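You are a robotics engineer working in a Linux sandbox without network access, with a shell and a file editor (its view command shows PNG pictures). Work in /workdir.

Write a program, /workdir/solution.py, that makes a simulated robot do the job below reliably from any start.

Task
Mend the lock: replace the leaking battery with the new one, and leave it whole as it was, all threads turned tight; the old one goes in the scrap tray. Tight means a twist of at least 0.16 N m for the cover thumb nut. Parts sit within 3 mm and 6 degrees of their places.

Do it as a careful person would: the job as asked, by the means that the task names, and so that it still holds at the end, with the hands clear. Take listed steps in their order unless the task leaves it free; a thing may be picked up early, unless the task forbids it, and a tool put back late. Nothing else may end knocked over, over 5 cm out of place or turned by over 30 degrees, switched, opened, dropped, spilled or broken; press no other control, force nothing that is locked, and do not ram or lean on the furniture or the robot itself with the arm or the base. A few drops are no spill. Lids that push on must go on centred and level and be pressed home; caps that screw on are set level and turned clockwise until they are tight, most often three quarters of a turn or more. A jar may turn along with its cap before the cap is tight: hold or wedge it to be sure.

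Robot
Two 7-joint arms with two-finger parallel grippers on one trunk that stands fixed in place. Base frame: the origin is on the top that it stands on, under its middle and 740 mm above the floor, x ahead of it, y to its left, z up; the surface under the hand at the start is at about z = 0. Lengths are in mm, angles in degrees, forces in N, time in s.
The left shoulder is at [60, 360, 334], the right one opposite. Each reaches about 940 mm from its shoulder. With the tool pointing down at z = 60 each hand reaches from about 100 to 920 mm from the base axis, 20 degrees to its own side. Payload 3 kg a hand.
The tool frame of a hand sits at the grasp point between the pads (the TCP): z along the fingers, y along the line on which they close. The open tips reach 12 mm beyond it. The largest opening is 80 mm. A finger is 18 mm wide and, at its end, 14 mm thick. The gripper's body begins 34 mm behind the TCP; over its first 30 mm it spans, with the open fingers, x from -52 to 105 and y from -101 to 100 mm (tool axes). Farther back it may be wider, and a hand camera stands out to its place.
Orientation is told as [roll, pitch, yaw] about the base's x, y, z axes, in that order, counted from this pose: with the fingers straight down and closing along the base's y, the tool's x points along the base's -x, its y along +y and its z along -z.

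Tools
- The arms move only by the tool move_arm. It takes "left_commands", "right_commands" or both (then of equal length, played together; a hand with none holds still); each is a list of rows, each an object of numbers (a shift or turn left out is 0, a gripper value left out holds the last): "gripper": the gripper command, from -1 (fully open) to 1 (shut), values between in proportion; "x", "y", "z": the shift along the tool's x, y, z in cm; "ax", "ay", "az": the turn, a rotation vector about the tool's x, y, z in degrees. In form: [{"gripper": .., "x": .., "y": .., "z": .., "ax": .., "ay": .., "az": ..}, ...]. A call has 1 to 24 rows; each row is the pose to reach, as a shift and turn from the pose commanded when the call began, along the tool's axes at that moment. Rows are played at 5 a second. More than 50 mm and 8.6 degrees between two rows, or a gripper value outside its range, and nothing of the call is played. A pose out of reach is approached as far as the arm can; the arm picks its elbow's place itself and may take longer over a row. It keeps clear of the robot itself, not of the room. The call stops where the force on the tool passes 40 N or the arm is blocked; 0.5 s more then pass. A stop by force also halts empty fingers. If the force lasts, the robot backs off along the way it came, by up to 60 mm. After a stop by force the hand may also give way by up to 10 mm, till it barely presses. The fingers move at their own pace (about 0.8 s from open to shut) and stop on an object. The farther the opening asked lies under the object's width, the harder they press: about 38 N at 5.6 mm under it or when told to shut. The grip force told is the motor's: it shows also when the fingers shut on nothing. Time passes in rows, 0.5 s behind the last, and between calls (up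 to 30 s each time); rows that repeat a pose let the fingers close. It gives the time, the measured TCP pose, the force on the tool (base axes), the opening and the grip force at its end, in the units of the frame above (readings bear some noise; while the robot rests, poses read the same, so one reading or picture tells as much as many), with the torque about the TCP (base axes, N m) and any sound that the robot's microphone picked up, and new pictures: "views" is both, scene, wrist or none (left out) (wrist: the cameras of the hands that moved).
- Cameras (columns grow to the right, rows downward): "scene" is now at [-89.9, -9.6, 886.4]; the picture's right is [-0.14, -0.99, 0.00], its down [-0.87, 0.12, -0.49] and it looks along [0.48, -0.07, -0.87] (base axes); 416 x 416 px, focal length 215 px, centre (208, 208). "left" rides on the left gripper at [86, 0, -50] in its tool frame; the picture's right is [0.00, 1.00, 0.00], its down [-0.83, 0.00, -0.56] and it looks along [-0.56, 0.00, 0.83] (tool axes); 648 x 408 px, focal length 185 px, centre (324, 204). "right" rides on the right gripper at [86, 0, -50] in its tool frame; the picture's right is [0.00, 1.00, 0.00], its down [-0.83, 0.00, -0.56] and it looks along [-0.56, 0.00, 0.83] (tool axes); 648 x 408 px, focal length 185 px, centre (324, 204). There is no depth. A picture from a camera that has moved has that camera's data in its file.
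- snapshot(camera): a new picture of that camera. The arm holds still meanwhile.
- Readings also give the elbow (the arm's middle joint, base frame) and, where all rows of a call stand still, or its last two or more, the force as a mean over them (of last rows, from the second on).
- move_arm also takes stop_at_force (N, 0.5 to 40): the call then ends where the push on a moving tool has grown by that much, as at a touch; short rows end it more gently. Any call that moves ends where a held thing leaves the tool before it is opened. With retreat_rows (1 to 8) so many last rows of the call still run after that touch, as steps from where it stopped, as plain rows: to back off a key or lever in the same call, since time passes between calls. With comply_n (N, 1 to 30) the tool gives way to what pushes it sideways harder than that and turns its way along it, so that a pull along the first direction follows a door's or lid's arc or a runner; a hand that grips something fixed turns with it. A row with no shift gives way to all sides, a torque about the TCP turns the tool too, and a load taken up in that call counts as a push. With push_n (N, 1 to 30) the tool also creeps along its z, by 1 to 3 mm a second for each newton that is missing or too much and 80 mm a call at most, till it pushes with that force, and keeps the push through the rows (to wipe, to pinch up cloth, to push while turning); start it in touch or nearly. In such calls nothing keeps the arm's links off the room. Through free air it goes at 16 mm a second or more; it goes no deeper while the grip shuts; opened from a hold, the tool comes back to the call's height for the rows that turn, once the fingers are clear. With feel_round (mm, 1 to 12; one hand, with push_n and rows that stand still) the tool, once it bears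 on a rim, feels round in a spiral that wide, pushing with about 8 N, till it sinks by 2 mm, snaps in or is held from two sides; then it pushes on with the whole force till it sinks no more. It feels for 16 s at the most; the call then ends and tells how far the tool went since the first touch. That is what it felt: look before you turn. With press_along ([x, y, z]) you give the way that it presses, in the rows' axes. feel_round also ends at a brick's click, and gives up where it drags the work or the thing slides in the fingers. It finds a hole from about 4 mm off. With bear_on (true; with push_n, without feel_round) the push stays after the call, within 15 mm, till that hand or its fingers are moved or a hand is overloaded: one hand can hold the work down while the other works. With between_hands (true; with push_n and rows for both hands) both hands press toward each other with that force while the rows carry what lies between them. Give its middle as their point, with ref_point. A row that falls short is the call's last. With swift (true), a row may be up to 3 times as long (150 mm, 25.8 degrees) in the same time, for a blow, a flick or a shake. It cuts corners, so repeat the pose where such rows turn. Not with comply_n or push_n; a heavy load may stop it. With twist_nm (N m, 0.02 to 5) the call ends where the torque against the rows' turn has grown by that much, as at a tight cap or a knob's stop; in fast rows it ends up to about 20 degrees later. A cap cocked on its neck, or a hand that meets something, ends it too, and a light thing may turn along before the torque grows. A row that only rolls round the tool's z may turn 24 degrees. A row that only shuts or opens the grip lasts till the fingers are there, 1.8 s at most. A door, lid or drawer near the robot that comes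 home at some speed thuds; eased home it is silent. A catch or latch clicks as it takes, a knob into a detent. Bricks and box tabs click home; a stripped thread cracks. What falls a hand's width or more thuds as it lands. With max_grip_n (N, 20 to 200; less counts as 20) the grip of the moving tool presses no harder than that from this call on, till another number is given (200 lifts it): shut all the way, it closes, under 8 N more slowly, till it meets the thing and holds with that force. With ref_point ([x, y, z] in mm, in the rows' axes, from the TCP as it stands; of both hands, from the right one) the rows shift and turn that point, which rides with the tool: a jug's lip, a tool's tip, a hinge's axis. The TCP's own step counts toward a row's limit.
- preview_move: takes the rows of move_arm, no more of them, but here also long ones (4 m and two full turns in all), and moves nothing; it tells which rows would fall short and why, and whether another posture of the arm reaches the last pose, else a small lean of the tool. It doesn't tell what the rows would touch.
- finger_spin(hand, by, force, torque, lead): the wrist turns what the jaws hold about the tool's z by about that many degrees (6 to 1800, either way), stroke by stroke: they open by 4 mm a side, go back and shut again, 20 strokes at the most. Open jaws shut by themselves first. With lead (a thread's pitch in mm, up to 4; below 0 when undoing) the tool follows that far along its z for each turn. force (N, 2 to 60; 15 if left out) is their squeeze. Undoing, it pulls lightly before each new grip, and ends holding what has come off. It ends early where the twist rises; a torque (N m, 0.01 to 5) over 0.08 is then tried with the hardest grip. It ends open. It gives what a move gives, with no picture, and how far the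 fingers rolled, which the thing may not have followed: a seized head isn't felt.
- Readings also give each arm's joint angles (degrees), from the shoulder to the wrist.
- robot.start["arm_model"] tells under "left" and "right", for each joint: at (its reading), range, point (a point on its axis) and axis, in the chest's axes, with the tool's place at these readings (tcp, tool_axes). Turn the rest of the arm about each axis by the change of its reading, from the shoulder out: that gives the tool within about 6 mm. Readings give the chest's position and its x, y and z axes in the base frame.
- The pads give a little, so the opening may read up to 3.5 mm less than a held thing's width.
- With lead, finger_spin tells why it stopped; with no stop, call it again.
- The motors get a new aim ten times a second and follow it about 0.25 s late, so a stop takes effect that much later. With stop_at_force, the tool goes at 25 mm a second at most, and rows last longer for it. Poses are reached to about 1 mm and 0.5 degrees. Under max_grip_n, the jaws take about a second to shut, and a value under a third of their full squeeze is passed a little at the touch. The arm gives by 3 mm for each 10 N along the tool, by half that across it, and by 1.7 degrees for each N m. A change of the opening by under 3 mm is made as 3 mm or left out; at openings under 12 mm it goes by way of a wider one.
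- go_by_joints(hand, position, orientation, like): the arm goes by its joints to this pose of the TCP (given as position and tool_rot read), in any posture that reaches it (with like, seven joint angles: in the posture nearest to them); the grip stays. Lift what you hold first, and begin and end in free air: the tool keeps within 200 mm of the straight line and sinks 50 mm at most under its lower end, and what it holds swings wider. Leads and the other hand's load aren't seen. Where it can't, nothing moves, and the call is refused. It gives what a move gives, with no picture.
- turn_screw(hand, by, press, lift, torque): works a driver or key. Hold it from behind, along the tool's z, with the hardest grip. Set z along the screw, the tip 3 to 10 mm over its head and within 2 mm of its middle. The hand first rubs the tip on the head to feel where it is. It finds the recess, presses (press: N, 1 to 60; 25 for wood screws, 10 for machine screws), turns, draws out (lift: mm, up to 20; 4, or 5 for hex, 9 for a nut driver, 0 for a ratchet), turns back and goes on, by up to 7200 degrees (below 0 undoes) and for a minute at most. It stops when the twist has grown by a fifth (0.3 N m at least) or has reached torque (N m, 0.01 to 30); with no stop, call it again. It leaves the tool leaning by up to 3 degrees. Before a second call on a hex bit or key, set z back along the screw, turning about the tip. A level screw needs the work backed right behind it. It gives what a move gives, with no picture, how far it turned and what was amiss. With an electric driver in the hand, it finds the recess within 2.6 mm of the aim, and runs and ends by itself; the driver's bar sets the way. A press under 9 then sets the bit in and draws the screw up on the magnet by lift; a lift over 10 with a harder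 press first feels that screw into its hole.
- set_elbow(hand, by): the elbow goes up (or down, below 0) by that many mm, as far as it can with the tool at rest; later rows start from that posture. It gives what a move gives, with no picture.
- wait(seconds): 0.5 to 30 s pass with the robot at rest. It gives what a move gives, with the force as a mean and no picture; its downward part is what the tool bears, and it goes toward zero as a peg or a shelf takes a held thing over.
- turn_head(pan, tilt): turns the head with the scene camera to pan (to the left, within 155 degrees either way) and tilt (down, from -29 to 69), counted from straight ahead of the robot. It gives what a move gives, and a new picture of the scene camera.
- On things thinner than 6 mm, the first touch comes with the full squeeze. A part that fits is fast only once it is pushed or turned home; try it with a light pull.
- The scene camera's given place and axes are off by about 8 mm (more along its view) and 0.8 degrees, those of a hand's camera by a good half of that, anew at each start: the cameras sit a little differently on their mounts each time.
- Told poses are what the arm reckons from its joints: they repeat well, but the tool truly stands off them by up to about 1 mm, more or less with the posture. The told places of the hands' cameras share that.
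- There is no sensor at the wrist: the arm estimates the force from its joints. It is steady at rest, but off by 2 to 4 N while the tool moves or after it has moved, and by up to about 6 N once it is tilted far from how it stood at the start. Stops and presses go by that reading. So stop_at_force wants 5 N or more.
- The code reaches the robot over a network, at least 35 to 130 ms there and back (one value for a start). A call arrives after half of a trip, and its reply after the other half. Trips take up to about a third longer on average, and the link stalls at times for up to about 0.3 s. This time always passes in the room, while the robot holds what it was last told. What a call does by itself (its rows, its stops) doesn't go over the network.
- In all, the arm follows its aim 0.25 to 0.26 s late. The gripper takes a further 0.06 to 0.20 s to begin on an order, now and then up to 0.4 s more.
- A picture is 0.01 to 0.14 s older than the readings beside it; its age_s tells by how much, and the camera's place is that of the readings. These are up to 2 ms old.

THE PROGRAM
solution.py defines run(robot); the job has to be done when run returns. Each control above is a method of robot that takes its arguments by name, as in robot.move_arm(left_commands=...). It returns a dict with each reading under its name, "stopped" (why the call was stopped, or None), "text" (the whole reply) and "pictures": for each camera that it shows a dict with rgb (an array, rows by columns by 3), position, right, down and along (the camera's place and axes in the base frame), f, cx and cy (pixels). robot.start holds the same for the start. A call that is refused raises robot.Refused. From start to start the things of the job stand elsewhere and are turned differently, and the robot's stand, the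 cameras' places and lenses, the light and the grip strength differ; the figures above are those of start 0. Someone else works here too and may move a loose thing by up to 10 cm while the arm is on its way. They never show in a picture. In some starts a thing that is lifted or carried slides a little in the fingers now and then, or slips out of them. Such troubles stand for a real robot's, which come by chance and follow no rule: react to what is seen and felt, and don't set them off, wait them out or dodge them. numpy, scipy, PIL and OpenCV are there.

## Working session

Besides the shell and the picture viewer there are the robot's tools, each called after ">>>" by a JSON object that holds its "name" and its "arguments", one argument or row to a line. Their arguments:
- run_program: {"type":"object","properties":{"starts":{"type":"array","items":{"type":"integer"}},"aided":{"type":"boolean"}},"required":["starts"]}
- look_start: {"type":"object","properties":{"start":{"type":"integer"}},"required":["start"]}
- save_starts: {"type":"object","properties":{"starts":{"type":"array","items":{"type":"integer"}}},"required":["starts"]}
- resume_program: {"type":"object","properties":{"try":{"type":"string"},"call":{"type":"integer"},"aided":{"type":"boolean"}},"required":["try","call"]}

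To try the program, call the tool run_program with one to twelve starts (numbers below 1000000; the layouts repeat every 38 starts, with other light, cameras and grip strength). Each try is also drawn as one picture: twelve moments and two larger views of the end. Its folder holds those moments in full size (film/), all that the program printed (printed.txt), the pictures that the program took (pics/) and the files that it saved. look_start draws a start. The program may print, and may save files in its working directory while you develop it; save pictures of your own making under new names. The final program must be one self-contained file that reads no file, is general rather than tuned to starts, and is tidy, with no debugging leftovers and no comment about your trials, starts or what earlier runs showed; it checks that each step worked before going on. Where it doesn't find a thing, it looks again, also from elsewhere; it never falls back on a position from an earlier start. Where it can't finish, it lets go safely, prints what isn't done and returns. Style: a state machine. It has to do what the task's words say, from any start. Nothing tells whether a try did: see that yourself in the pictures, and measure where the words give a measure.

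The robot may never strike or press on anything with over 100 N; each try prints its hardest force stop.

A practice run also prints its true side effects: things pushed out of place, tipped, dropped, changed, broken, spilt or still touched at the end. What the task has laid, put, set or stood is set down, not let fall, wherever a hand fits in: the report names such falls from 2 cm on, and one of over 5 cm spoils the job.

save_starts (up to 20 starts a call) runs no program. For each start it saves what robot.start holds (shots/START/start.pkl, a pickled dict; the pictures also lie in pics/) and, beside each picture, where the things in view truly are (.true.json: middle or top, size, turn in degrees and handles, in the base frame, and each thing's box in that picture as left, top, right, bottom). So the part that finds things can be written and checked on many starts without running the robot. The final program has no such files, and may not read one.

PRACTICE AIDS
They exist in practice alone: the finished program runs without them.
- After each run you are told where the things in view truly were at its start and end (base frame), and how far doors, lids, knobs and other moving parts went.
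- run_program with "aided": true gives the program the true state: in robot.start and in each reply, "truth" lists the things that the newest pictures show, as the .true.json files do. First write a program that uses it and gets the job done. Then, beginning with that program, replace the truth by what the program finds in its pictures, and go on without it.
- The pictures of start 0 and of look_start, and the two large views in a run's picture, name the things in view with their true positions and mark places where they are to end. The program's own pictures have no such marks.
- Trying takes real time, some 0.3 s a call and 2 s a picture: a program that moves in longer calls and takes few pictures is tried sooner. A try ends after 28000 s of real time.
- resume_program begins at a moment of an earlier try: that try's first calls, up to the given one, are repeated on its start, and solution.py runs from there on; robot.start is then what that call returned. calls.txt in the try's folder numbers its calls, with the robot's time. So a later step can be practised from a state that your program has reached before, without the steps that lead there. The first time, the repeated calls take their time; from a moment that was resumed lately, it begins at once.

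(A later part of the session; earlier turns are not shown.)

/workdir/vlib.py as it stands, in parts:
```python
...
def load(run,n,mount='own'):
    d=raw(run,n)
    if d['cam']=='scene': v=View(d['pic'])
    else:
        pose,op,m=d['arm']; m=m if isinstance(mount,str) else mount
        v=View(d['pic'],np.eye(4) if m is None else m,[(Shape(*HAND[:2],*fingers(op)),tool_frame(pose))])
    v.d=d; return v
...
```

```bash
cd /workdir && sed -n 1200,1720p solution.py
```

```text
    def __init__(self, robot):
        self.robot, self.room, self.counts = robot, Room(), Counter()
        self.arms = Arm(robot, "left"), Arm(robot, "right")
        self.arm = self.taker = None                    # the arm at work, and the one that ends the move
        self.part = self.target = self.sought = None
        self.grip, self.failed = None, []               # the grip, and the tool's frames at grips that missed
        self.sight = 0.0                                # how well the part showed in the fingers before the lift
        self.sag = 0.0                                  # how far the part may hang lower than reckoned

    def run(self):
        state = State.SURVEY
        while state is not State.DONE:
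            try:
                state = getattr(self, state.name.lower())()
            except (Trouble, self.robot.Refused) as trouble:
                print(f"{state.name} ({self.part.name if self.part else 'start'}): {trouble}")
                self.counts["blocked"] += isinstance(trouble, Blocked)
                if isinstance(trouble, Blocked) and state in (State.REACH, State.GRASP):
                    self.failed.append(self.room.pose(self.part) @ self.grip.tool)
                state = State.DONE if state is State.GIVE_UP else State.RECOVER
            except Stuck:
                state = State.GIVE_UP

    # ---- states

    def survey(self):
        for arm in self.arms:
            arm.follow(np.r_[arm.aim[:2], max(arm.aim[2], 380), arm.aim[3:]], 45.0, 80)
            arm.posture(arm.PARKED)
        room = self.room
        for pan, down in (self.robot.start["head pan, tilt"], (0, 60), (-30, 60), (30, 60)):
            room.survey(View(self.robot.turn_head(pan=pan, tilt=down)["pictures"]["scene"]))
            if all(thing.pose is not None for thing in (room.lock, room.leaflet, room.tray, room.new)):
                break
        return State.PLAN

    def plan(self):
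        room = self.room
        self.part, self.target = room.next_move()
        if self.part is None:
            self.use(None)
            print("The lock is whole with its new battery, and the old one lies in the scrap tray.")
            return State.DONE
        things = (room.lock, room.tray, self.part, *room.parts)
        self.sought = next((thing for thing in things if thing.place == "astray"), None)
        if self.sought:
            left, right = self.arms
            self.use(left if left.polar(self.lookout()[0])[0] < 680 else right)
        else:
            self.taker = min(self.arms, key=self.cost_to_put)
            self.use(min(self.arms, key=self.cost_to_pick))
        if self.arm.mount is None:
            self.sought = room.lock
        return State.FIND if self.sought else State.REACH

    def find(self):
        thing, arm, room = self.sought, self.arm, self.room
        self.count(("searches", thing), 30)
        centre, height, radius = self.lookout()
        views, mount, area = self.look_round(centre, height), arm.mount, room.around(centre, radius)
        if mount is None:
            pose, mount = room.calibrate(views, area)
        else:
            pose = room.recognise(thing, views, area)
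        self.counts["misses", thing] = self.counts["misses", thing] + 1 if pose is None else 0
        if pose is not None and height < 200 and np.linalg.norm(pose[:2, 3] - centre) < 110:
            arm.mount = mount
            room.settle(thing, pose, views)
        elif pose is not None:
            thing.pose = pose
        return State.PLAN

    def reach(self):
        part, room = self.part, self.room
        self.count(("picks", part, self.target), 24)
        self.grip = self.choose_grip()
        if self.grip is None:
            return State.PLAN
        tool = room.pose(part) @ self.grip.tool
        if part.place != "lock" and not room.in_way and self.counts["clearings", part] < 3:
            room.in_way = room.hindrance(part, apply(tool, hand_points(round(self.grip.opening))))
            if room.in_way:
                self.counts["clearings", part] += 1
                return State.PLAN
        self.travel(backed(self.arm.pose_at(tool), Arm.HOVER), self.grip.opening)
        view = self.look()
        if room.glance(view, part):
            return State.PLAN
        room.follow_up(part, view)
        return State.GRASP

    def grasp(self):
        part, arm, grip, pose = self.part, self.arm, self.grip, self.room.pose(self.part)
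        goal = arm.pose_at(pose @ grip.tool)
        arm.go(backed(goal, 36), speed=25)
        arm.touch(goal, slack=3)
        short = arm.pose[2] - goal[2]
        if short < 5:
            arm.grip(0, max_grip_n=200)
        if short >= 5 or not -3.5 < arm.opening - grip.width < (3 if grip.square else 22):
            self.miss("the fingers did not get it")
        grip.held = frame((0, 0, short)) @ grip.held
        on_stud = part.fastening == "thread" and distance(pose, self.room.lock.pose @ part.seat) < THREAD_LENGTH + 3
        return State.UNSCREW if on_stud else State.LIFT

    def unscrew(self):
        arm = self.arm
        top = (self.part.seat @ self.part.grip)[2, 3] + THREAD_LENGTH
        for turns in (THREAD_TURNS + 0.8, 2, 2):
            self.spin(360 * turns, top, arm.roll_range())
            start = arm.aim
            if not arm.touch(shifted(start, 10), force=6):
                return State.LIFT
            arm.follow(start, 5.0)
        raise Trouble("the nut does not come off")

    def lift(self):
        part, arm = self.part, self.arm
        rise = part.lead_in + 8 if part.place == "lock" and part.fastening != "thread" else 10
        self.sight, self.sag = 0.0, 0.1 * part.shape.high[:2].max()
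        view = self.look()
        if not self.room.hidden(part, view):
            self.sight = self.follow_slide(view)
            if self.sight < 0.4 and part.place != "lock" and len(self.failed) < 2 and not self.grip.tumbles:
                self.miss("it is not between the fingers as it should be")
        part.place, part.fast = "hand", False
        arm.go(shifted(arm.aim, rise), speed=25)
        if self.target == "table" or not self.grip.square or arm is not self.taker:
            return State.LAY
        return State.DISCARD if self.target == "tray" else State.SEAT

    def lay(self):
        part, room = self.part, self.room
        self.count(("lays", part), 30)
        spots = self.free_spots()
        spot = self.reachable(None, spots[min(2 * self.counts["troubles", part, self.target], len(spots) // 2):][:20])
        view = self.approach(None, spot, self.CARRY)
        if room.glance(view, part):
            return State.LAY
        self.set_down(self.line_up(None, spot, self.CARRY, view))
        part.lay(part.pose)
        return State.RELEASE

    def discard(self):
        tray, height = self.room.tray, 40 + self.sag
        spot = self.reachable(tray, [flat(x, 0, TRAY_FLOOR, yaw + half_turn) for yaw in (0, 15, -15, 30, -30)
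                                     for x in ((0, 12, -12) if abs(yaw) == 30 else (0,)) for half_turn in (0, 180)])
        self.set_down(self.line_up(tray, spot, height, self.approach(tray, spot, height)))
        self.part.place = "tray"
        return State.RELEASE

    def seat(self):
        part, arm, lock = self.part, self.arm, self.room.lock
        seats, height = [part.seat], part.lead_in + 12
        if part.fastening == "thread":
            seats = sorted((part.seat @ flat(z=THREAD_LENGTH, yaw=yaw) for yaw in range(0, 360, 45)),
                           key=lambda seat: arm.strain(self.pose_for(lock, seat)))
            height -= THREAD_LENGTH
        seat = self.reachable(lock, seats)
        goal = self.line_up(lock, seat, height, self.approach(lock, seat, height))
        if not self.grip.square:
            return State.LAY
        arm.heard = ""
        arm.touch(shifted(goal, -5), slack=8)
        for width in (3, 4, 5):
            if arm.pose[2] - goal[2] > 3:
                arm.feel(width)
        if abs(arm.pose[2] - goal[2]) > 3:
            raise Trouble("it does not go into its place")
        return State.FASTEN

    def fasten(self):
        part, arm = self.part, self.arm
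        part.place = "lock"
        if part.fastening == "thread":
            self.tighten()
        elif part.fastening == "snap":
            for force in (25, 30, 34):
                if "snap" not in arm.heard:
                    arm.press(force)
            if "snap" not in arm.heard:
                raise Trouble("it does not snap in")
        part.fast = True
        return State.RELEASE

    def release(self):
        arm = self.arm
        arm.grip(min(arm.opening + (9 if self.part.place == "tray" else 14), 80))
        if self.grip.tumbles:
            arm.go(np.r_[backed(arm.aim, 35)[:2], arm.aim[2] + 2, arm.aim[3:]], speed=6)
        arm.back_off()
        self.counts["blocked"], self.failed = 0, []
        view = self.look()
        self.room.glance(view, self.part)
        doubtful = self.part.place == "table" and self.counts["troubles", self.part, self.target] > 1
        if self.grip.tumbles or doubtful:
            self.part.place = "astray"
        else:
            self.room.follow_up(self.part, view)
        return State.PLAN

    def recover(self):
        self.count(("troubles", self.part, self.target), 12)
        part, arm = self.part, self.arm
        if arm is None:
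            return State.SURVEY
        arm.wait()
        self.room.lock.place = "astray"
        if self.carries():
            if arm.opening > 0.6 * self.grip.width:
                arm.unwind()
            part.pose = tool_frame(arm.pose) @ self.grip.held
            if arm.opening > 0.6 * self.grip.width:
                return State.LAY
            part.place = "astray"
        arm.grip(min(max(arm.opening + 10, part.opening), 80))
        arm.back_off()
        return State.PLAN

    def give_up(self):
        room, arm = self.room, self.arm
        undone = [part.name for part in room.outer if part.place != "lock"]
        print("The job is not done. The old battery is " + ("" if room.old.place == "tray" else "not ") +
              "in the scrap tray, the new one is " + ("" if room.new.place == "lock" else "not ") +
              "in the lock. Not fitted or not fast: " + (", ".join(undone) or "nothing") + ".")
        if arm is not None:
            if self.carries():
                arm.touch(shifted(arm.aim, -arm.aim[2]))
                self.part.place = "astray"
            arm.grip(min(arm.opening + 14, 80))
            arm.back_off()
            self.use(None)
        return State.DONE

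    # ---- choosing and moving the arms

    def count(self, key, limit):
        self.counts[key] += 1
        if self.counts[key] > limit:
            raise Stuck()

    def miss(self, words):
        self.failed.append(self.room.pose(self.part) @ self.grip.tool)
        self.part.pose, self.part.place = self.room.pose(self.part), "astray"
        raise Trouble(words)

    def carries(self):
        return self.part is not None and self.part.place == "hand"

    def cost_to_put(self, arm):
        """How unfit an arm is to bring the part to where it belongs; the left one is rather taken."""
        room, part = self.room, self.part
        place = room.tray.pose if self.target == "tray" else room.lock.pose @ part.seat
        return arm.stretch(place @ part.grip) + 220 * (arm.side == "right") + 500 * self.counts["put", part, arm]

    def cost_to_pick(self, arm):
        return self.grips(arm)[0].cost + 40 * (arm is not self.taker) + 150 * self.counts["pick", self.part, arm]

    def use(self, arm):
        """Parks the arm at work, if it is another one, and brings this one forward."""
        if self.arm is not None:
            self.arm.unwind()
        if arm is not self.arm:
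            if self.arm is not None:
                x, y, z = Arm.READY[0]
                self.travel(np.array([x, y * self.arm.sign, z, 0, 0, 0], float))
                self.arm.posture(Arm.PARKED)
            self.arm = arm
            if arm is not None:
                arm.posture(Arm.READY)

    def travel(self, goal, opening=None):
        """Moves over the things to a goal; higher each time that something unseen has blocked the way."""
        arm, part = self.arm, self.part if self.carries() else None
        paths = self.room.routes(arm, goal, max(arm.opening, opening or 0), part, part and self.grip.held, self.sag,
                                 self.CARRY + 40 * min(self.counts["blocked"], 3))
        path = next((path for path in paths[:-1] if not arm.misses(path[::len(path) // 22 + 1])), paths[0])
        arm.go(*path, speed=30 if part else 45, opening=opening)
        if part and arm.opening < 0.6 * self.grip.width:
            raise Trouble("it slipped out of the fingers")
        if goal[0] > 400:
            arm.raise_elbow()

    # ---- looking

    def look(self):
        if self.carries():
            self.part.pose = tool_frame(self.arm.pose) @ self.grip.held
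        return self.arm.look()

    def lookout(self):
        """Where to look for the thing sought, from what height and how far round: farther after each miss."""
        thing, lookouts = self.sought, [(np.array(spot, float), 280, 320) for spot in self.LOOKOUTS]
        if thing.pose is not None:
            centre = thing.pose[:2, 3]
            lookouts = [(centre, 170 if thing is self.room.lock else 130, 150), (centre, 250, 320)] + lookouts
        return lookouts[self.counts["misses", thing] % len(lookouts)]

    def look_round(self, centre, height):
        """Views of a place from three sides, heights and standpoints."""
        arm, views = self.arm, []
        stances = [(55, 0, -60), (-50, 45, 0), (-145, 10, 60)]
        for wrist, rise, aside in stances if arm.wrist(arm.aim) > -45 else stances[::-1]:
            y = np.clip(centre[1], -420, 400) + aside * arm.sign
            nearest = arm.shoulder[0] + np.sqrt(max(350 ** 2 - (y - arm.shoulder[1]) ** 2, 140 ** 2))
            for x in np.clip(centre[0], nearest, 500) + np.array([0, 50, 100]):
                pose = np.array([x, y, height + rise, 0, 0, 0], float)
                pose = self.room.cleared(shifted(pose, yaw=arm.polar(pose)[1] + arm.sign * wrist))
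                if arm.reaches(pose, 0):
                    self.travel(pose, 80)
                    views.append(self.look())
                    break
        if not views:
            self.counts["misses", self.sought] += 1
            raise Trouble("the hand can't get there to look")
        return views

    def see_held(self, view):
        """How sure it is that the part is between the fingers, and how it has shifted and swung there.

        Only a part that stands out far from the fingers shows a swing, or a shift along the tool's x.
        """
        part, held, tool, fits = self.part, self.grip.held, tool_frame(self.arm.pose), []
        reach = apply(held, part.shape.filling)[:, 0]
        shifts, swings = reach.min() < -35, np.abs(reach).max() > 35
        self.room.blind([view], part)
        for drop, swing in ((0, 0), (4, 0), (0, 8), (0, -8))[:4 if swings else 2]:
            start = tool @ frame((0, 0, drop), turn(pitch=swing)) @ held
            pose = refine([view], part.looks, start, (4 * shifts, 1, 3, 1, 4 * swings, 1), (12, 6, 3), axes=tool)
            change = inverse(tool) @ pose @ inverse(held)
            slide = np.r_[change[:3, 3], Rotation.from_matrix(change[:3, :3]).as_rotvec(degrees=True)]
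            fits.append((self.room.rate(part, [view], pose), slide * [shifts, 0, 1, 0, swings, 0]))
        return max(fits, key=lambda pair: pair[0] - 0.01 * np.abs(pair[1]).max())

    def follow_slide(self, view):
        """Takes in how the part sits between the fingers now; returns how well it shows."""
        grip, (score, slide) = self.grip, self.see_held(view)
        if score < min(0.4, 0.6 * self.sight) or (score >= 0.4 and np.abs(slide).max() > 12):
            self.sag, grip.square = 0.6 * self.part.shape.high[:2].max(), False
        elif score >= 0.4:
            grip.held = twist(slide * (np.abs(slide) > (1, 0, 1.5, 0, 2, 0))) @ grip.held
            grip.square &= np.abs(slide).max() < 4.5
        return score

    # ---- handling

    def suits(self, arm, grip):
        """Tells whether the wrist can turn the part, gripped so, the way that it has to end."""
        return (self.target == "tray" or self.part.fastening == "thread" or
                arm.strain(arm.pose_at(self.room.lock.pose @ self.part.seat @ grip)) < 140)

    def upright_grips(self, arm, pose):
        """Grips for a part that is the right way up. Out of the lock it may be taken at a slant or off its middle."""
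        part, room, nut = self.part, self.room, self.part.fastening == "thread"
        slants, asides = [(0, 0, 1)], (0, 30, -30) if part is room.cover else (0,)
        if part.place != "lock":
            rolls = (1, 0.5, 0) if tilt(pose) > 3 else (1,)
            slants = itertools.product((0, 15, 30, -15, -28), (0, 20, -20, 35, -35), rolls)
            asides = (0, 20, -20) if part in (room.old, room.new) else asides
        for (lean, skew, roll), aside, yaw in itertools.product(slants, asides, range(0, 360, 45 if nut else 180)):
            plain, rise = tool_pose(pose @ flat(aside, yaw=yaw) @ part.grip), 0.11 * abs(lean)
            tool = tool_frame(plain * [1, 1, 1, roll, 1, 1] + [0, 0, rise, 0, lean, skew])
            grip = flat(aside, 0, rise, 0 if nut else yaw) @ part.grip @ frame(rotation=turn(pitch=lean))
            askew = abs(plain[3]) * (1 - roll)
            opening = min(part.opening + 0.6 * (abs(skew) + askew), 80)
            square = (lean == skew == 0 and (aside == 0 or part is room.cover) and part.place != "loose"
                      and self.suits(arm, grip))
            cost = max(lean, -1.6 * lean) + abs(skew) * (1.5 + part.shape.high[0] / 50) + askew ** 2 / 9
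            cost += 2 * room.crowding(apply(room.lock.pose @ part.seat @ grip, hand_points(round(opening))))
            cost += abs(aside) / 3 + 8 * (yaw and not nut) + 30 * (not square)
            yield Grip(cost, inverse(pose) @ tool, inverse(grip), part.width, opening, square, UPRIGHT)

    def toppled_grips(self, arm, pose):
        """Grips that give a toppled part a quarter turn or, from above, take it to where there is room for that."""
        part = self.part
        for rest, (pitch, yaw) in itertools.product(part.rests[1:], ((TUMBLE[0], 0), (0, 0), (0, 180))):
            if tilt(pose @ inverse(rest)) < tilt(pose @ inverse(part.rest(pose))) + 1:
                tool, width = part.side_grip(rest, pitch, yaw)
                after = part.shape.rested(turn(pitch=np.ptp(TUMBLE) * (pitch != 0)) @ rest[:3, :3])
                yield Grip(70 * (pitch == 0), tool, inverse(tool), width, width + 16, False, after, pitch != 0)

    def grips(self, arm):
        """The ways in which an arm may take the part; first the plain ones that are free and well in reach."""
        part, room, pose = self.part, self.room, self.room.pose(self.part)
        own = [room.lock] + [other for other in room.parts if other.place == "lock"] if part.place == "lock" else [part]
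        grid = room.heights(room.solids(*own), 5)
        grips = list((self.upright_grips if part.rest(pose) is UPRIGHT else self.toppled_grips)(arm, pose))
        for grip in grips:
            tool = pose @ grip.tool
            hand, strain = apply(tool, hand_points(round(grip.opening))), arm.strain(arm.pose_at(tool))
            grip.cost += 5 * np.clip(room.depth(grid, hand), 0, 60) + 2 * room.crowding(hand)
            grip.cost += (arm.stretch(tool) / 35) ** 2 + 0.05 * strain + 800 * (strain > 150)
            grip.cost += 20 * sum(distance(tool, other) < 8 and angle(tool, other) < 8 for other in self.failed) ** 2
        return sorted(grips, key=lambda grip: grip.cost)

    def choose_grip(self):
        """The best grip that the arm reaches, or None. What neither arm reaches is looked at again."""
        part, arm, pose = self.part, self.arm, self.room.pose(self.part)
        for grip in self.grips(arm)[:15]:
            if grip.cost < 800 and arm.reaches(arm.pose_at(pose @ grip.tool)):
                return grip
        self.counts["pick", part, arm] += 1
        self.room.shunned.append((part.shape, pose))
        if all(self.counts["pick", part, other] for other in self.arms):
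            part.pose, part.place = pose, "astray"
        return None

    def free_spots(self):
        """Places to lay the part. Short of room it uses what was kept for others, or leaves out the other arm."""
        part, grip, room = self.part, self.grip, self.room
        for taker in (self.taker, self.arm):
            again = part.grip if self.suits(taker, part.grip) else flat(yaw=180) @ part.grip
            if part.rest(grip.rest) is not UPRIGHT:
                again = part.side_grip(part.rest(grip.rest), TUMBLE[0])[0]
            holds = (self.arm, inverse(grip.held)), (taker, again)
            for claims in (room.claims(part, taker), ()):
                spots = room.spots(part, *holds, grip.rest, grip.width + 14, claims)
                if spots:
                    return spots
            self.counts["put", part, taker] += 1
        return []

    def pose_for(self, base, spot):
        """The tool's pose that puts the part at a spot on a thing or, with no thing, on the table."""
        return self.arm.pose_at((spot if base is None else base.pose @ spot) @ inverse(self.grip.held))

    def reachable(self, base, spots):
        for spot in spots:
            pose = self.pose_for(base, spot)
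            if self.arm.strain(pose) < 150 and self.arm.reaches(pose):
                return spot
        self.counts["put", self.part, self.arm] += 1
        raise Trouble(f"the {self.arm.side} arm can't reach a place for it")

    def approach(self, base, spot, height):
        """Carries the part to a height over a spot; returns a view from there."""
        self.travel(shifted(self.pose_for(base, spot), height))
        return self.look()

    def line_up(self, base, spot, height, view):
        """Brings the part exactly over a spot by a view of both; returns the tool's pose at the spot."""
        if base is not None:
            self.room.follow_up(base, view)
        self.follow_slide(view)
        goal = self.pose_for(base, spot)
        self.arm.go(shifted(goal, height), speed=15)
        return goal

    def set_down(self, goal):
        part, arm = self.part, self.arm
        for force in (8, 18):
            if arm.pose[2] - goal[2] > 4:
                arm.touch(shifted(goal, -10), slack=13, force=force)
        part.pose = tool_frame(arm.pose) @ self.grip.held
        if arm.pose[2] - goal[2] > max(18, 12 + self.sag / 2):
            self.room.shunned.append((part.shape, part.pose))
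            raise Trouble("something is in the way")
        self.room.in_way = None
        for other in self.arms:
            del self.counts["pick", part, other]

    def regrip_rows(self, start, yaw):
        """Rows that open the fingers and roll them back to a yaw; the second one takes the opening."""
        return [start, start] + self.arm.roll_rows(start, yaw)

    def spin(self, degrees, height, span):
        """Turns a nut stroke by stroke within a span of yaws, following its thread to a height; ends holding it.

        Returns the span, cut short of where a stroke was stopped.
        """
        arm, sign = self.arm, int(np.sign(degrees))
        (first, last), stops = span[::sign], 0
        arm.follow(arm.aim * [1, 1, 1, 0, 0, 1], 5.0)
        while abs(degrees) > 1:
            start = arm.aim
            stroke = sign * np.clip(sign * (last - start[5]), 0, abs(degrees))
            rows = [start] + arm.roll_rows(start, start[5] + stroke)
            rise = np.clip(height - start[2], -abs(stroke) / 360, abs(stroke) / 360)
            rows = [shifted(row, z) for row, z in zip(rows, np.linspace(0, rise, len(rows)))]
            openings = {0: 0}
            if abs(degrees - stroke) > 1:
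                openings[len(rows) + 1] = self.part.width + 8
                rows += self.regrip_rows(rows[-1], first)
            ended = arm.play(rows, openings)
            if ended:
                stops += 1 + (abs(arm.aim[5] - start[5]) < 10)
                if stops > 3:
                    raise Trouble(f"the turning stopped: {ended}")
                if arm.opening < self.part.width + 3:
                    stroke = arm.aim[5] - start[5] - 10 * sign
                    last = arm.aim[5] - 35 * sign if abs(arm.aim[5] - first) > 130 else last
                    arm.grip(self.part.width + 8)
                arm.follow(np.r_[start[:5], arm.aim[5]], 5.0)
            degrees -= stroke
        return min(first, last), max(first, last)

    def tighten(self):
        """Runs the nut down, then turns on until its corners have twice pushed the fingers apart.

        The fingers ride over the corners at about twice the twist that is asked, far short of harm to the thread.
        """
        arm, rises = self.arm, 0
        arm.grip(0, max_grip_n=33)
        low, high = self.spin(260 - 360 * THREAD_TURNS, (self.part.seat @ self.part.grip)[2, 3], arm.roll_range())
        for _ in range(70):
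            if arm.aim[5] - 15 < low:
                arm.play(self.regrip_rows(arm.aim, high), {1: self.part.width + 8})
                arm.grip(0)
            before = arm.opening
            arm.play([shifted(arm.aim, yaw=-15)])
            rises += arm.opening > before + 0.35
            if rises == 2:
                return
        raise Trouble("the nut does not get tight")


def run(robot):
    Job(robot).run()
```

```bash
cd /workdir && head -c 1500 runs/038_start119/calls.txt; echo; wc -l runs/038_start119/calls.txt; ls runs/038_start119/pics | sed -n 130,200p | tr '\n' ' '; cat vlib.py; cat mk.sh; cat src/x_log.py
```

```text
1 1.6 s move_arm
2 3.9 s go_by_joints
3 5.6 s move_arm
4 8.1 s go_by_joints
5 9.2 s turn_head
6 12.7 s go_by_joints
7 12.9 s preview_move
8 13.2 s preview_move
9 17.7 s move_arm
10 18.8 s wait
11 19.7 s move_arm
12 19.9 s snapshot
13 20.1 s preview_move
14 20.3 s preview_move
15 24.3 s move_arm
16 24.4 s snapshot
17 24.6 s preview_move
18 24.8 s preview_move
19 28.5 s move_arm
20 28.6 s snapshot
21 32.8 s move_arm
22 34.5 s move_arm
23 39.2 s go_by_joints
24 39.4 s preview_move
25 39.6 s preview_move
26 42.8 s move_arm
27 44.0 s wait
28 44.8 s move_arm
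29 45.0 s snapshot
30 45.1 s preview_move
31 45.3 s preview_move
32 49.2 s move_arm
33 49.5 s snapshot
34 49.7 s preview_move
35 49.9 s preview_move
36 53.4 s move_arm
37 53.5 s snapshot
38 56.4 s preview_move
39 60.0 s move_arm
40 63.7 s move_arm
41 65.7 s go_by_joints
42 67.9 s go_by_joints
43 68.0 s preview_move
44 68.2 s preview_move
45 71.5 s move_arm
46 71.6 s snapshot
47 71.8 s preview_move
48 72.0 s preview_move
49 75.6 s move_arm
50 75.8 s snapshot
51 75.9 s preview_move
52 76.1 s preview_move
53 79.6 s move_arm
54 79.7 s snapshot
55 82.7 s preview_move
56 82.9 s preview_move
57 85.6 s move_arm
58 85.7 s snapshot
59 85.9 s preview_move
60 86.1 s preview_move
61 89.5 s move_arm
62 89.7 s snapshot
63 89.8 s preview_move
64 90.1 s preview_move
65 94.0 s move_arm
66 94.1 s snapshot
67 99.0 s preview_move
68 101.8 s move_arm
69 103.8 s go_by_joints
70 106.2 s go_by_joints
71 106.4 s preview_move
72 106.6 s preview_move
73 1
795 runs/038_start119/calls.txt
420_left.png 425_left.json 425_left.png 429_left.json 429_left.png 433_left.json 433_left.png 443_left.json 443_left.png 447_left.json 447_left.png 452_left.json 452_left.png 456_left.json 456_left.png 460_left.json 460_left.png 464_left.json 464_left.png 470_left.json 470_left.png 478_left.json 478_left.png 482_left.json 482_left.png 486_left.json 486_left.png 490_left.json 490_left.png 494_left.json 494_left.png 498_left.json 498_left.png 501_left.json 501_left.png 512_left.json 512_left.png 516_left.json 516_left.png 520_left.json 520_left.png 524_left.json 524_left.png 528_left.json 528_left.png 532_left.json 532_left.png 537_left.json 537_left.png 547_left.json 547_left.png 551_left.json 551_left.png 555_left.json 555_left.png 562_left.json 562_left.png 567_left.json 567_left.png 571_left.json 571_left.png 575_left.json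 575_left.png 585_left.json 585_left.png 589_left.json 589_left.png 593_left.json 593_left.png 597_left.json 597_left.png exec(open('/workdir/final.py').read())
import pickle,glob,time,os
TN={'lever':'door lever','thumb turn':'thumb turn','cover':'lock cover','clamp':'battery clamp','old battery':'leaking battery','new battery':'new battery','near nut':'cover thumb nut','far nut':'cover thumb nut','lock':'door lock','scrap tray':'scrap tray','leaflet':'leaflet'}
def raw(run,n):
    d=pickle.load(open(f'/workdir/runs/{run}/p{n:03d}.pkl','rb')); d['pic']['rgb']=cv2.imdecode(d['png'],1); return d
def load(run,n,mount='own'):
    d=raw(run,n)
    if d['cam']=='scene': v=View(d['pic'])
    else:
        pose,op,m=d['arm']; m=m if isinstance(mount,str) else mount
        v=View(d['pic'],np.eye(4) if m is None else m,[(Shape(*HAND[:2],*fingers(op)),tool_frame(pose))])
    v.d=d; return v
def mkroom(v):
    r=Room(); r.by={t.name:t for t in (r.lock,r.tray,r.leaflet,*r.parts)}
    for k,(pl,po) in v.d['things'].items(): r.by[k].place,r.by[k].pose=pl,po
    return r
def truth(v,name,near=None):
    ts=[t for t in v.d['truth'] or () if t['name']==TN[name]]
    if not ts: return None
    t=ts[0] if near is None else min(ts,key=lambda t:np.linalg.norm(np.array(t['centre'][:2])-near[:2,3]))
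    return flat(*t['centre'][:2],t['foot_top_z'][0],t['yaw'])@flat(0,-51.7*(name=='lever'))
def err(T,P,period=360):
    if T is None or P is None: return 'None'
    d=inverse(T)@P; return '%.1f %.1f %.1f y%.1f t%.0f'%(*d[:3,3],wrap(heading(d),period),tilt(d))
def img(v,S=1,gamma=.6,mask=None,over=()):
    im=(255*np.clip(v.rgb[...,::-1]/1.25,0,1)**gamma).astype(np.uint8) if mask is None else cv2.cvtColor((255*v.mask(mask)).astype(np.uint8),cv2.COLOR_GRAY2BGR)
    im=cv2.resize(im,None,fx=S,fy=S,interpolation=cv2.INTER_CUBIC)
    for k,(sh,P) in enumerate(over):
        if P is not None:
            for u in v.outline(sh,P)[1]: cv2.circle(im,tuple(((u+.5)*S).astype(int)),0,[(0,255,0),(0,0,255),(255,0,255)][k%3],-1)
    return im
def crop(v,im,point,w,h,S=1):
    c=((v.project(np.asarray(point,float))+.5)*S).astype(int); c=np.clip(c,0,v.size*S).astype(int)
    return cv2.copyMakeBorder(im,h,h,w,w,0)[c[1]+h-h//2:c[1]+2*h-h//2,c[0]+w-w//2:c[0]+2*w-w//2].copy()
def tile(ims,n,name='v/a.png'):
    ims=list(ims)
    while len(ims)%n: ims.append(ims[0]*0)
    cv2.imwrite('/workdir/'+name,np.vstack([np.hstack(ims[i:i+n]) for i in range(0,len(ims),n)]))
def pf(F): return 'None' if F is None else '(%.1f %.1f %.1f y%.1f t%.1f)'%(*F[:3,3],heading(F),tilt(F))
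#!/bin/bash
cd /workdir; cat src/[a-f]_*.py > final.py
if [ "$1" = final ]; then cp final.py solution.py; else cat final.py src/x_log.py $1 > solution.py; fi
python3 -m pyflakes final.py 2>/dev/null; python3 -c "import solution"; wc -l final.py


# ---- development only
import pickle as _pk, time as _tm, traceback as _tb, os as _os
_TN = {'lever':'door lever','thumb turn':'thumb turn','cover':'lock cover','clamp':'battery clamp','old battery':'leaking battery','new battery':'new battery','near nut':'cover thumb nut','far nut':'cover thumb nut','lock':'door lock','scrap tray':'scrap tray','leaflet':'leaflet'}
class _Spy:
    def __init__(s, robot):
        s.r, s.start, s.Refused, s.t, s.truth, s.n, s.pics, s.job = robot, robot.start, robot.Refused, 0, None, 0, 0, None
        s.log = open('log.txt', 'w'); s.full = open('full.txt', 'w')
    def say(s, *a): print('%6.1f #%d' % (s.t, s.n), *a, file=s.log, flush=True)
    def __getattr__(s, name):
        def call(**kw):
            s.n += 1
            r = getattr(s.r, name)(**kw); s.t = r.get('t', s.t)
            text = ' | '.join(l for l in r['text'].split('\n') if not l.startswith(('left_', 'right_', 'chest', 'head', 't:', 'stops so far')) and 'joints allow' not in l)
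            side = s.job.arm.side if s.job and s.job.arm else 'left'
            rows = kw.get(side + '_commands')
            print(s.n, s.t, name, {k: v for k, v in kw.items() if 'commands' not in k}, len(rows or ()), [r.get(side + '_' + k) for k in ('position', 'tool_rot', 'contact_force', 'opening', 'grasp_force', 'joint angles', 'moment')], text[:330], file=s.full, flush=True)
            if name != 'preview_move' and ('heard' in text or 'out of reach' in text or (r.get('stopped') and 'as was asked' not in text and 'sank' not in text)): s.say('   !', name, text[:200])
            if r.get('pictures'):
                s.truth = r.get('truth'); s.pics += 1
                cam, p = list(r['pictures'].items())[0]; j = s.job
                _pk.dump(dict(pic={k: v for k, v in p.items() if k != 'rgb'}, png=cv2.imencode('.png', p['rgb'])[1], cam=cam, truth=s.truth, arm=j.arm and (j.arm.pose, j.arm.opening, j.arm.mount), held=j.grip and j.grip.held, part=j.part and j.part.name,
                              things={t.name: (t.place, t.pose) for t in (j.room.lock, j.room.tray, j.room.leaflet, *j.room.parts)}), open('p%03d.pkl' % s.pics, 'wb'))
            return r
        return call
    def err(s, name, pose):
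        ts = [t for t in s.truth or () if t['name'] == _TN[name]]
        if not ts or pose is None: return ''
        t = min(ts, key=lambda t: np.linalg.norm(np.array(t['centre'][:2]) - pose[:2, 3]))
        T = flat(*t['centre'][:2], t['foot_top_z'][0], t['yaw']) @ flat(0, -51.7 * (name == 'lever')); d = inverse(T) @ pose
        return 'ERR %.1f %.1f %.1f y%.1f tilt %s' % (*d[:3, 3], wrap(heading(d), 45 if 'nut' in name else 180 if name in ('scrap tray', 'clamp', 'thumb turn', 'old battery') else 360), t['tilt'])
def _p(F): return 'None' if F is None else '(%.1f %.1f %.1f y%.1f t%.1f)' % (*F[:3, 3], heading(F), tilt(F))
def run(robot):
    spy = _Spy(robot); job = spy.job = Job(spy); room = job.room
    def hook(owner, name, after=None, before=None):
        f = getattr(owner, name)
        def g(*a, **k):
            if before: before(*a, **k)
            t0 = _tm.process_time(); r = f(*a, **k)
            if after: after(r, _tm.process_time() - t0, *a, **k)
            return r
        setattr(owner, name, g)
    def state(name):
        f = getattr(job, name)
        def g():
            if name not in ('plan',): spy.say(name.upper(), (job.sought if name == 'find' else job.part).name if job.part else '', job.arm.side[0] if job.arm else '')
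            try: return f()
            except (Trouble, spy.Refused) as e: spy.say('   TROUBLE', e); raise
        setattr(job, name, g)
    for st in State:
        if st is not State.DONE: state(st.name.lower())
    hook(room, 'survey', lambda r, dt, v: spy.say('   survey', *[f'{t.name} {_p(t.pose)} {spy.err(t.name, t.pose)};' for t in (room.lock, room.leaflet, room.tray, room.new)], '%.1fs' % dt))
    hook(room, 'calibrate', lambda r, dt, v, *a: spy.say('   calib p%d' % spy.pics, len(v), _p(r[0]), spy.err('lock', r[0]), 'mount', None if r[1] is None else np.round(r[1][:3, 3], 1), '%.1fs' % dt))
    hook(room, 'recognise', lambda r, dt, t, v, *a: spy.say('   recog p%d' % spy.pics, len(v), t.name, _p(r), r is not None and round(room.rate(t, v, r), 2), '%.1fs' % dt))
    hook(room, 'settle', lambda r, dt, t, *a: spy.say('   settle', t.name, t.place, 't%.0f' % tilt(t.pose), spy.err(t.name, t.pose)))
    hook(room, 'refit', lambda r, dt, t, *a: spy.say('   refit p%d' % spy.pics, t.name, '%.2f' % r[0], 'moved', _p(inverse(room.pose(t)) @ r[1]), spy.err(t.name, r[1])))
    hook(job, 'see_held', lambda r, dt, v: spy.say('   held p%d %.2f' % (spy.pics, r[0]), 'd %.1f %.1f a%.1f' % tuple(r[1][[0, 2, 4]]), 'op', job.arm.opening, spy.err(job.part.name, tool_frame(job.arm.pose) @ job.grip.held)))
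    hook(job, 'choose_grip', lambda r, dt: spy.say('   NO GRIP') if r is None else None if r.square else spy.say('   grip c%.0f' % r.cost, np.round(job.arm.pose_at(room.pose(job.part) @ r.tool)).astype(int).tolist(), 'rest t%.0f' % tilt(r.rest)))
    hook(room, 'glance', lambda r, dt, *a: r and spy.say('   GLANCE p%d' % spy.pics, [(t.name, _p(t.pose), spy.err(t.name, t.pose)) for t in (room.tray, *room.parts) if t.place == 'astray']))
    hook(room, 'hindrance', lambda r, dt, *a: r and spy.say('   IN WAY', r.name))
    hook(job, 'line_up', lambda r, dt, *a: spy.say('   goal', np.round(r, 1).tolist()))
    for arm in job.arms:
        hook(arm, 'touch', lambda r, dt, g, *a, arm=arm, **k: r and spy.say('   touch z%.1f' % arm.pose[2]))
        hook(arm, 'feel', lambda r, dt, w, arm=arm: spy.say('   FEEL', np.round(arm.pose[:3], 1).tolist()))
        hook(arm, 'roll_range', lambda r, dt: spy.say('   range %.0f' % (r[1] - r[0])))
    try:
        if 'RESUME' in globals(): RESUME(job)
        job.run()
    except Exception: spy.say(_tb.format_exc()); raise
    finally: print('t', spy.t, 'calls', spy.n, 'pics', spy.pics)
```

```bash
cd /workdir && ls runs/038_start119/pics/*.png | xargs -n1 basename | tr '\n' ' '; python3 - <<'E'
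import cv2,numpy as np,glob,os
fs=sorted(glob.glob('runs/038_start119/pics/*_left.png'))
ns=[int(os.path.basename(f)[:3]) for f in fs]
sel=[f for f,n in zip(fs,ns) if 330<=n<=445]
print([os.path.basename(f) for f in sel])
ims=[]
for f in sel[-16:]:
    im=cv2.imread(f); im=cv2.resize(im,None,fx=.65,fy=.65); im=(255*(im/255.)**.7).astype(np.uint8); cv2.putText(im,os.path.basename(f),(5,15),0,.5,(0,255,0),1); ims.append(im)
while len(ims)%4: ims.append(ims[0]*0)
cv2.imwrite('v/a.png',np.vstack([np.hstack(ims[i:i+4]) for i in range(0,len(ims),4)]))
E
```

```text
000_left.png 000_right.png 000_scene.png 006_scene.png 014_left.png 019_left.png 023_left.png 035_left.png 039_left.png 044_left.png 056_right.png 060_right.png 065_right.png 070_right.png 074_right.png 079_right.png 095_left.png 102_left.png 113_left.png 119_left.png 127_left.png 131_left.png 141_left.png 146_left.png 153_left.png 157_left.png 163_left.png 169_left.png 173_left.png 210_left.png 219_left.png 224_left.png 230_left.png 255_left.png 260_left.png 265_left.png 270_left.png 274_left.png 280_left.png 286_left.png 292_left.png 296_left.png 301_left.png 307_left.png 311_left.png 315_left.png 322_left.png 328_left.png 332_left.png 336_left.png 347_left.png 352_left.png 356_left.png 363_left.png 367_left.png 371_left.png 377_left.png 383_left.png 388_left.png 393_left.png 398_left.png 408_left.png 412_left.png 416_left.png 420_left.png 425_left.png 429_left.png 433_left.png 443_left.png 447_left.png 452_left.png 456_left.png 460_left.png 464_left.png 470_left.png 478_left.png 482_left.png 486_left.png 490_left.png 494_left.png 498_left.png 501_left.png 512_left.png 516_left.png 520_left.png 524_left.png 528_left.png 532_left.png 537_left.png 547_left.png 551_left.png 555_left.png 562_left.png 567_left.png 571_left.png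 575_left.png 585_left.png 589_left.png 593_left.png 597_left.png 602_left.png 606_left.png 610_left.png 621_left.png 625_left.png 629_left.png 634_left.png 638_left.png 642_left.png 645_left.png 649_left.png 653_left.png 656_left.png 660_left.png 664_left.png 669_left.png 683_left.png 687_left.png 691_left.png 695_left.png 701_left.png 705_left.png 710_left.png 720_left.png 724_left.png 730_left.png 734_left.png 740_left.png 744_left.png 750_left.png 764_left.png 768_left.png 772_left.png 776_left.png 780_left.png 784_left.png 791_left.png 809_left.png 813_left.png 817_left.png 824_left.png 828_left.png 832_left.png 839_left.png ['332_left.png', '336_left.png', '347_left.png', '352_left.png', '356_left.png', '363_left.png', '367_left.png', '371_left.png', '377_left.png', '383_left.png', '388_left.png', '393_left.png', '398_left.png', '408_left.png', '412_left.png', '416_left.png', '420_left.png', '425_left.png', '429_left.png', '433_left.png', '443_left.png']
```

View /workdir/v/a.png

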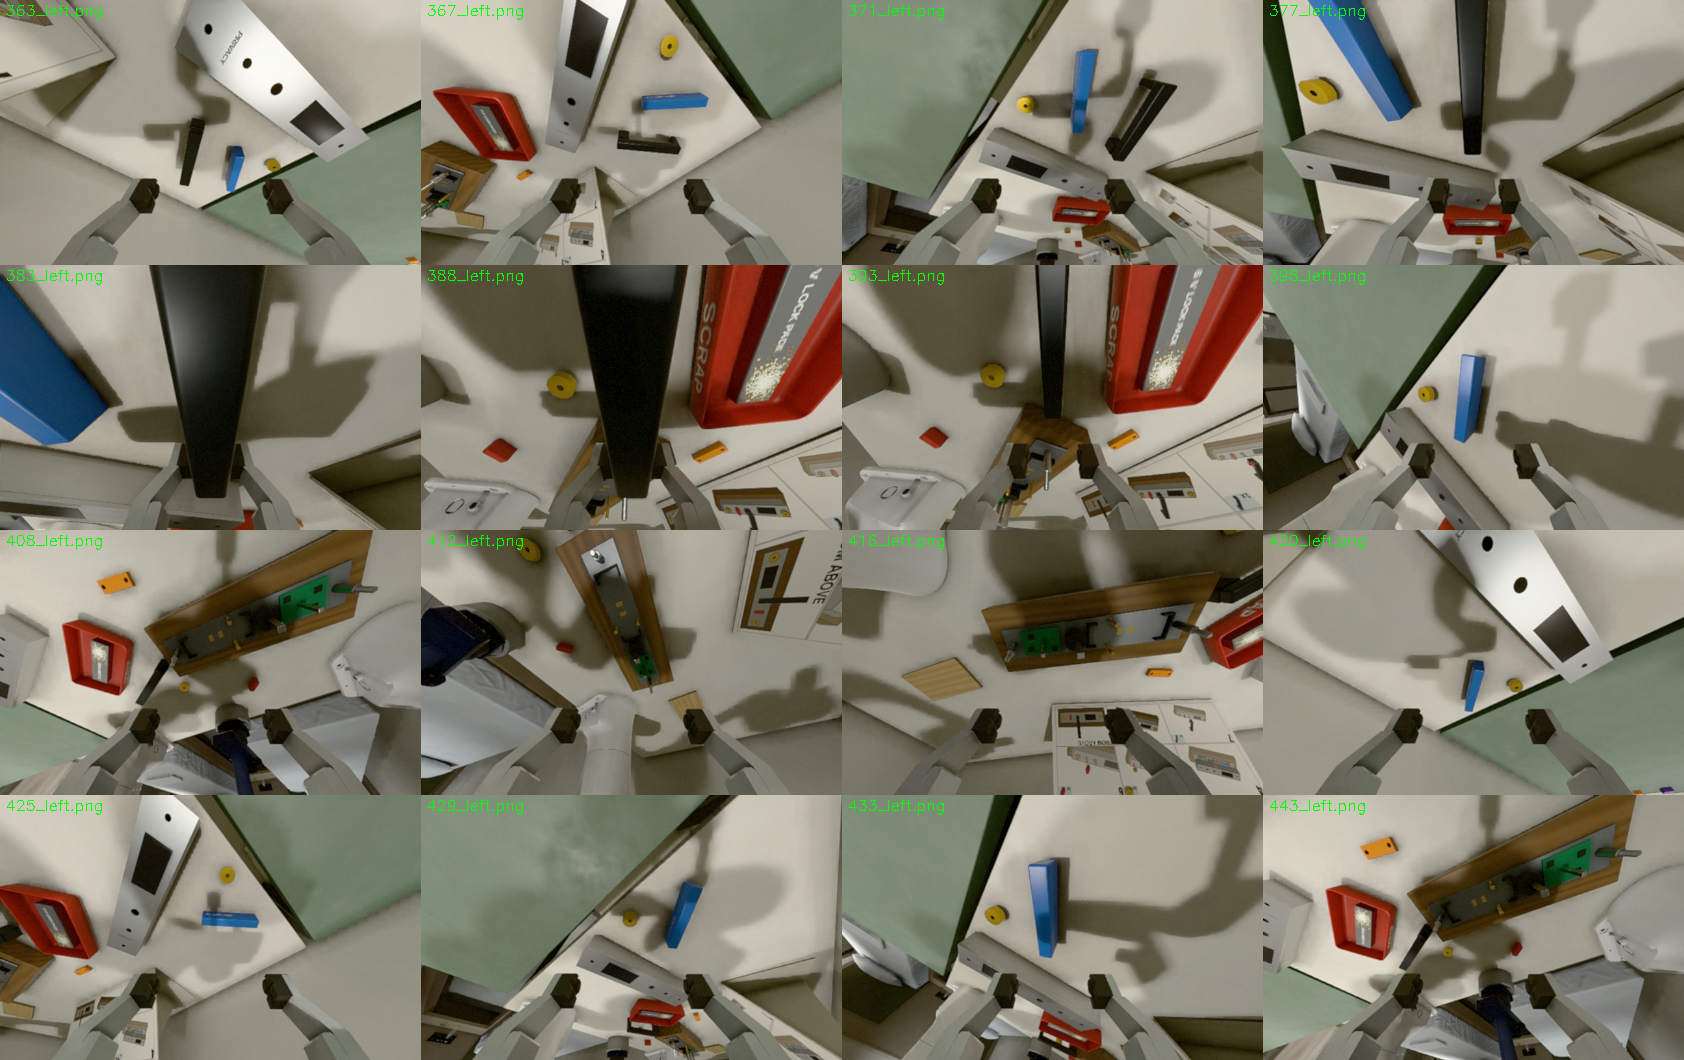

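```bash
cd /workdir && python3 - <<'E'
import cv2,numpy as np,glob,os,json
fs=sorted(glob.glob('runs/038_start119/pics/*_left.png'))
ns=[int(os.path.basename(f)[:3]) for f in fs]
sel=[f for f,n in zip(fs,ns) if 305<=n<=356]
ims=[]
for f in sel[-12:]:
    print(f, np.round(json.load(open(f[:-3]+'json'))['position']) if os.path.exists(f[:-3]+'json') else '')
    im=cv2.imread(f); im=cv2.resize(im,None,fx=.65,fy=.65); im=(255*(im/255.)**.7).astype(np.uint8); cv2.putText(im,os.path.basename(f),(5,15),0,.5,(0,255,0),1); ims.append(im)
while len(ims)%4: ims.append(ims[0]*0)
cv2.imwrite('v/a.png',np.vstack([np.hstack(ims[i:i+4]) for i in range(0,len(ims),4)]))
E
sed -n 300,345p runs/038_start119/calls.txt | tr '\n' ';'
```

```text
runs/038_start119/pics/307_left.png [314.  27. 134.]
runs/038_start119/pics/311_left.png [268. -10. 177.]
runs/038_start119/pics/315_left.png [269.  -7. 108.]
runs/038_start119/pics/322_left.png [275. 219. 116.]
runs/038_start119/pics/328_left.png [275. 218. 140.]
runs/038_start119/pics/332_left.png [488. 361. 136.]
runs/038_start119/pics/336_left.png [486. 361.  67.]
runs/038_start119/pics/347_left.png [ 167. -176.  221.]
runs/038_start119/pics/352_left.png [292. -65. 266.]
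runs/038_start119/pics/356_left.png [ 324. -125.  230.]
300 524.5 s wait;301 525.8 s move_arm;302 527.4 s move_arm;303 527.5 s preview_move;304 527.8 s preview_move;305 532.1 s move_arm;306 532.2 s snapshot;307 532.4 s preview_move;308 532.6 s preview_move;309 536.7 s move_arm;310 536.8 s snapshot;311 537.0 s preview_move;312 537.2 s preview_move;313 540.8 s move_arm;314 541.0 s snapshot;315 545.3 s move_arm;316 547.0 s move_arm;317 551.8 s go_by_joints;318 551.9 s preview_move;319 552.1 s preview_move;320 555.0 s move_arm;321 555.1 s snapshot;322 555.3 s preview_move;323 555.5 s preview_move;324 559.4 s move_arm;325 559.5 s snapshot;326 559.7 s preview_move;327 559.9 s preview_move;328 563.6 s move_arm;329 563.7 s snapshot;330 568.8 s preview_move;331 569.2 s preview_move;332 569.3 s preview_move;333 571.4 s move_arm;334 571.5 s snapshot;335 573.0 s move_arm;336 574.2 s wait;337 575.1 s move_arm;338 577.7 s move_arm;339 579.0 s move_arm;340 579.1 s snapshot;341 580.6 s move_arm;342 581.4 s preview_move;343 581.6 s preview_move;344 586.1 s move_arm;345 586.2 s snapshot;
```

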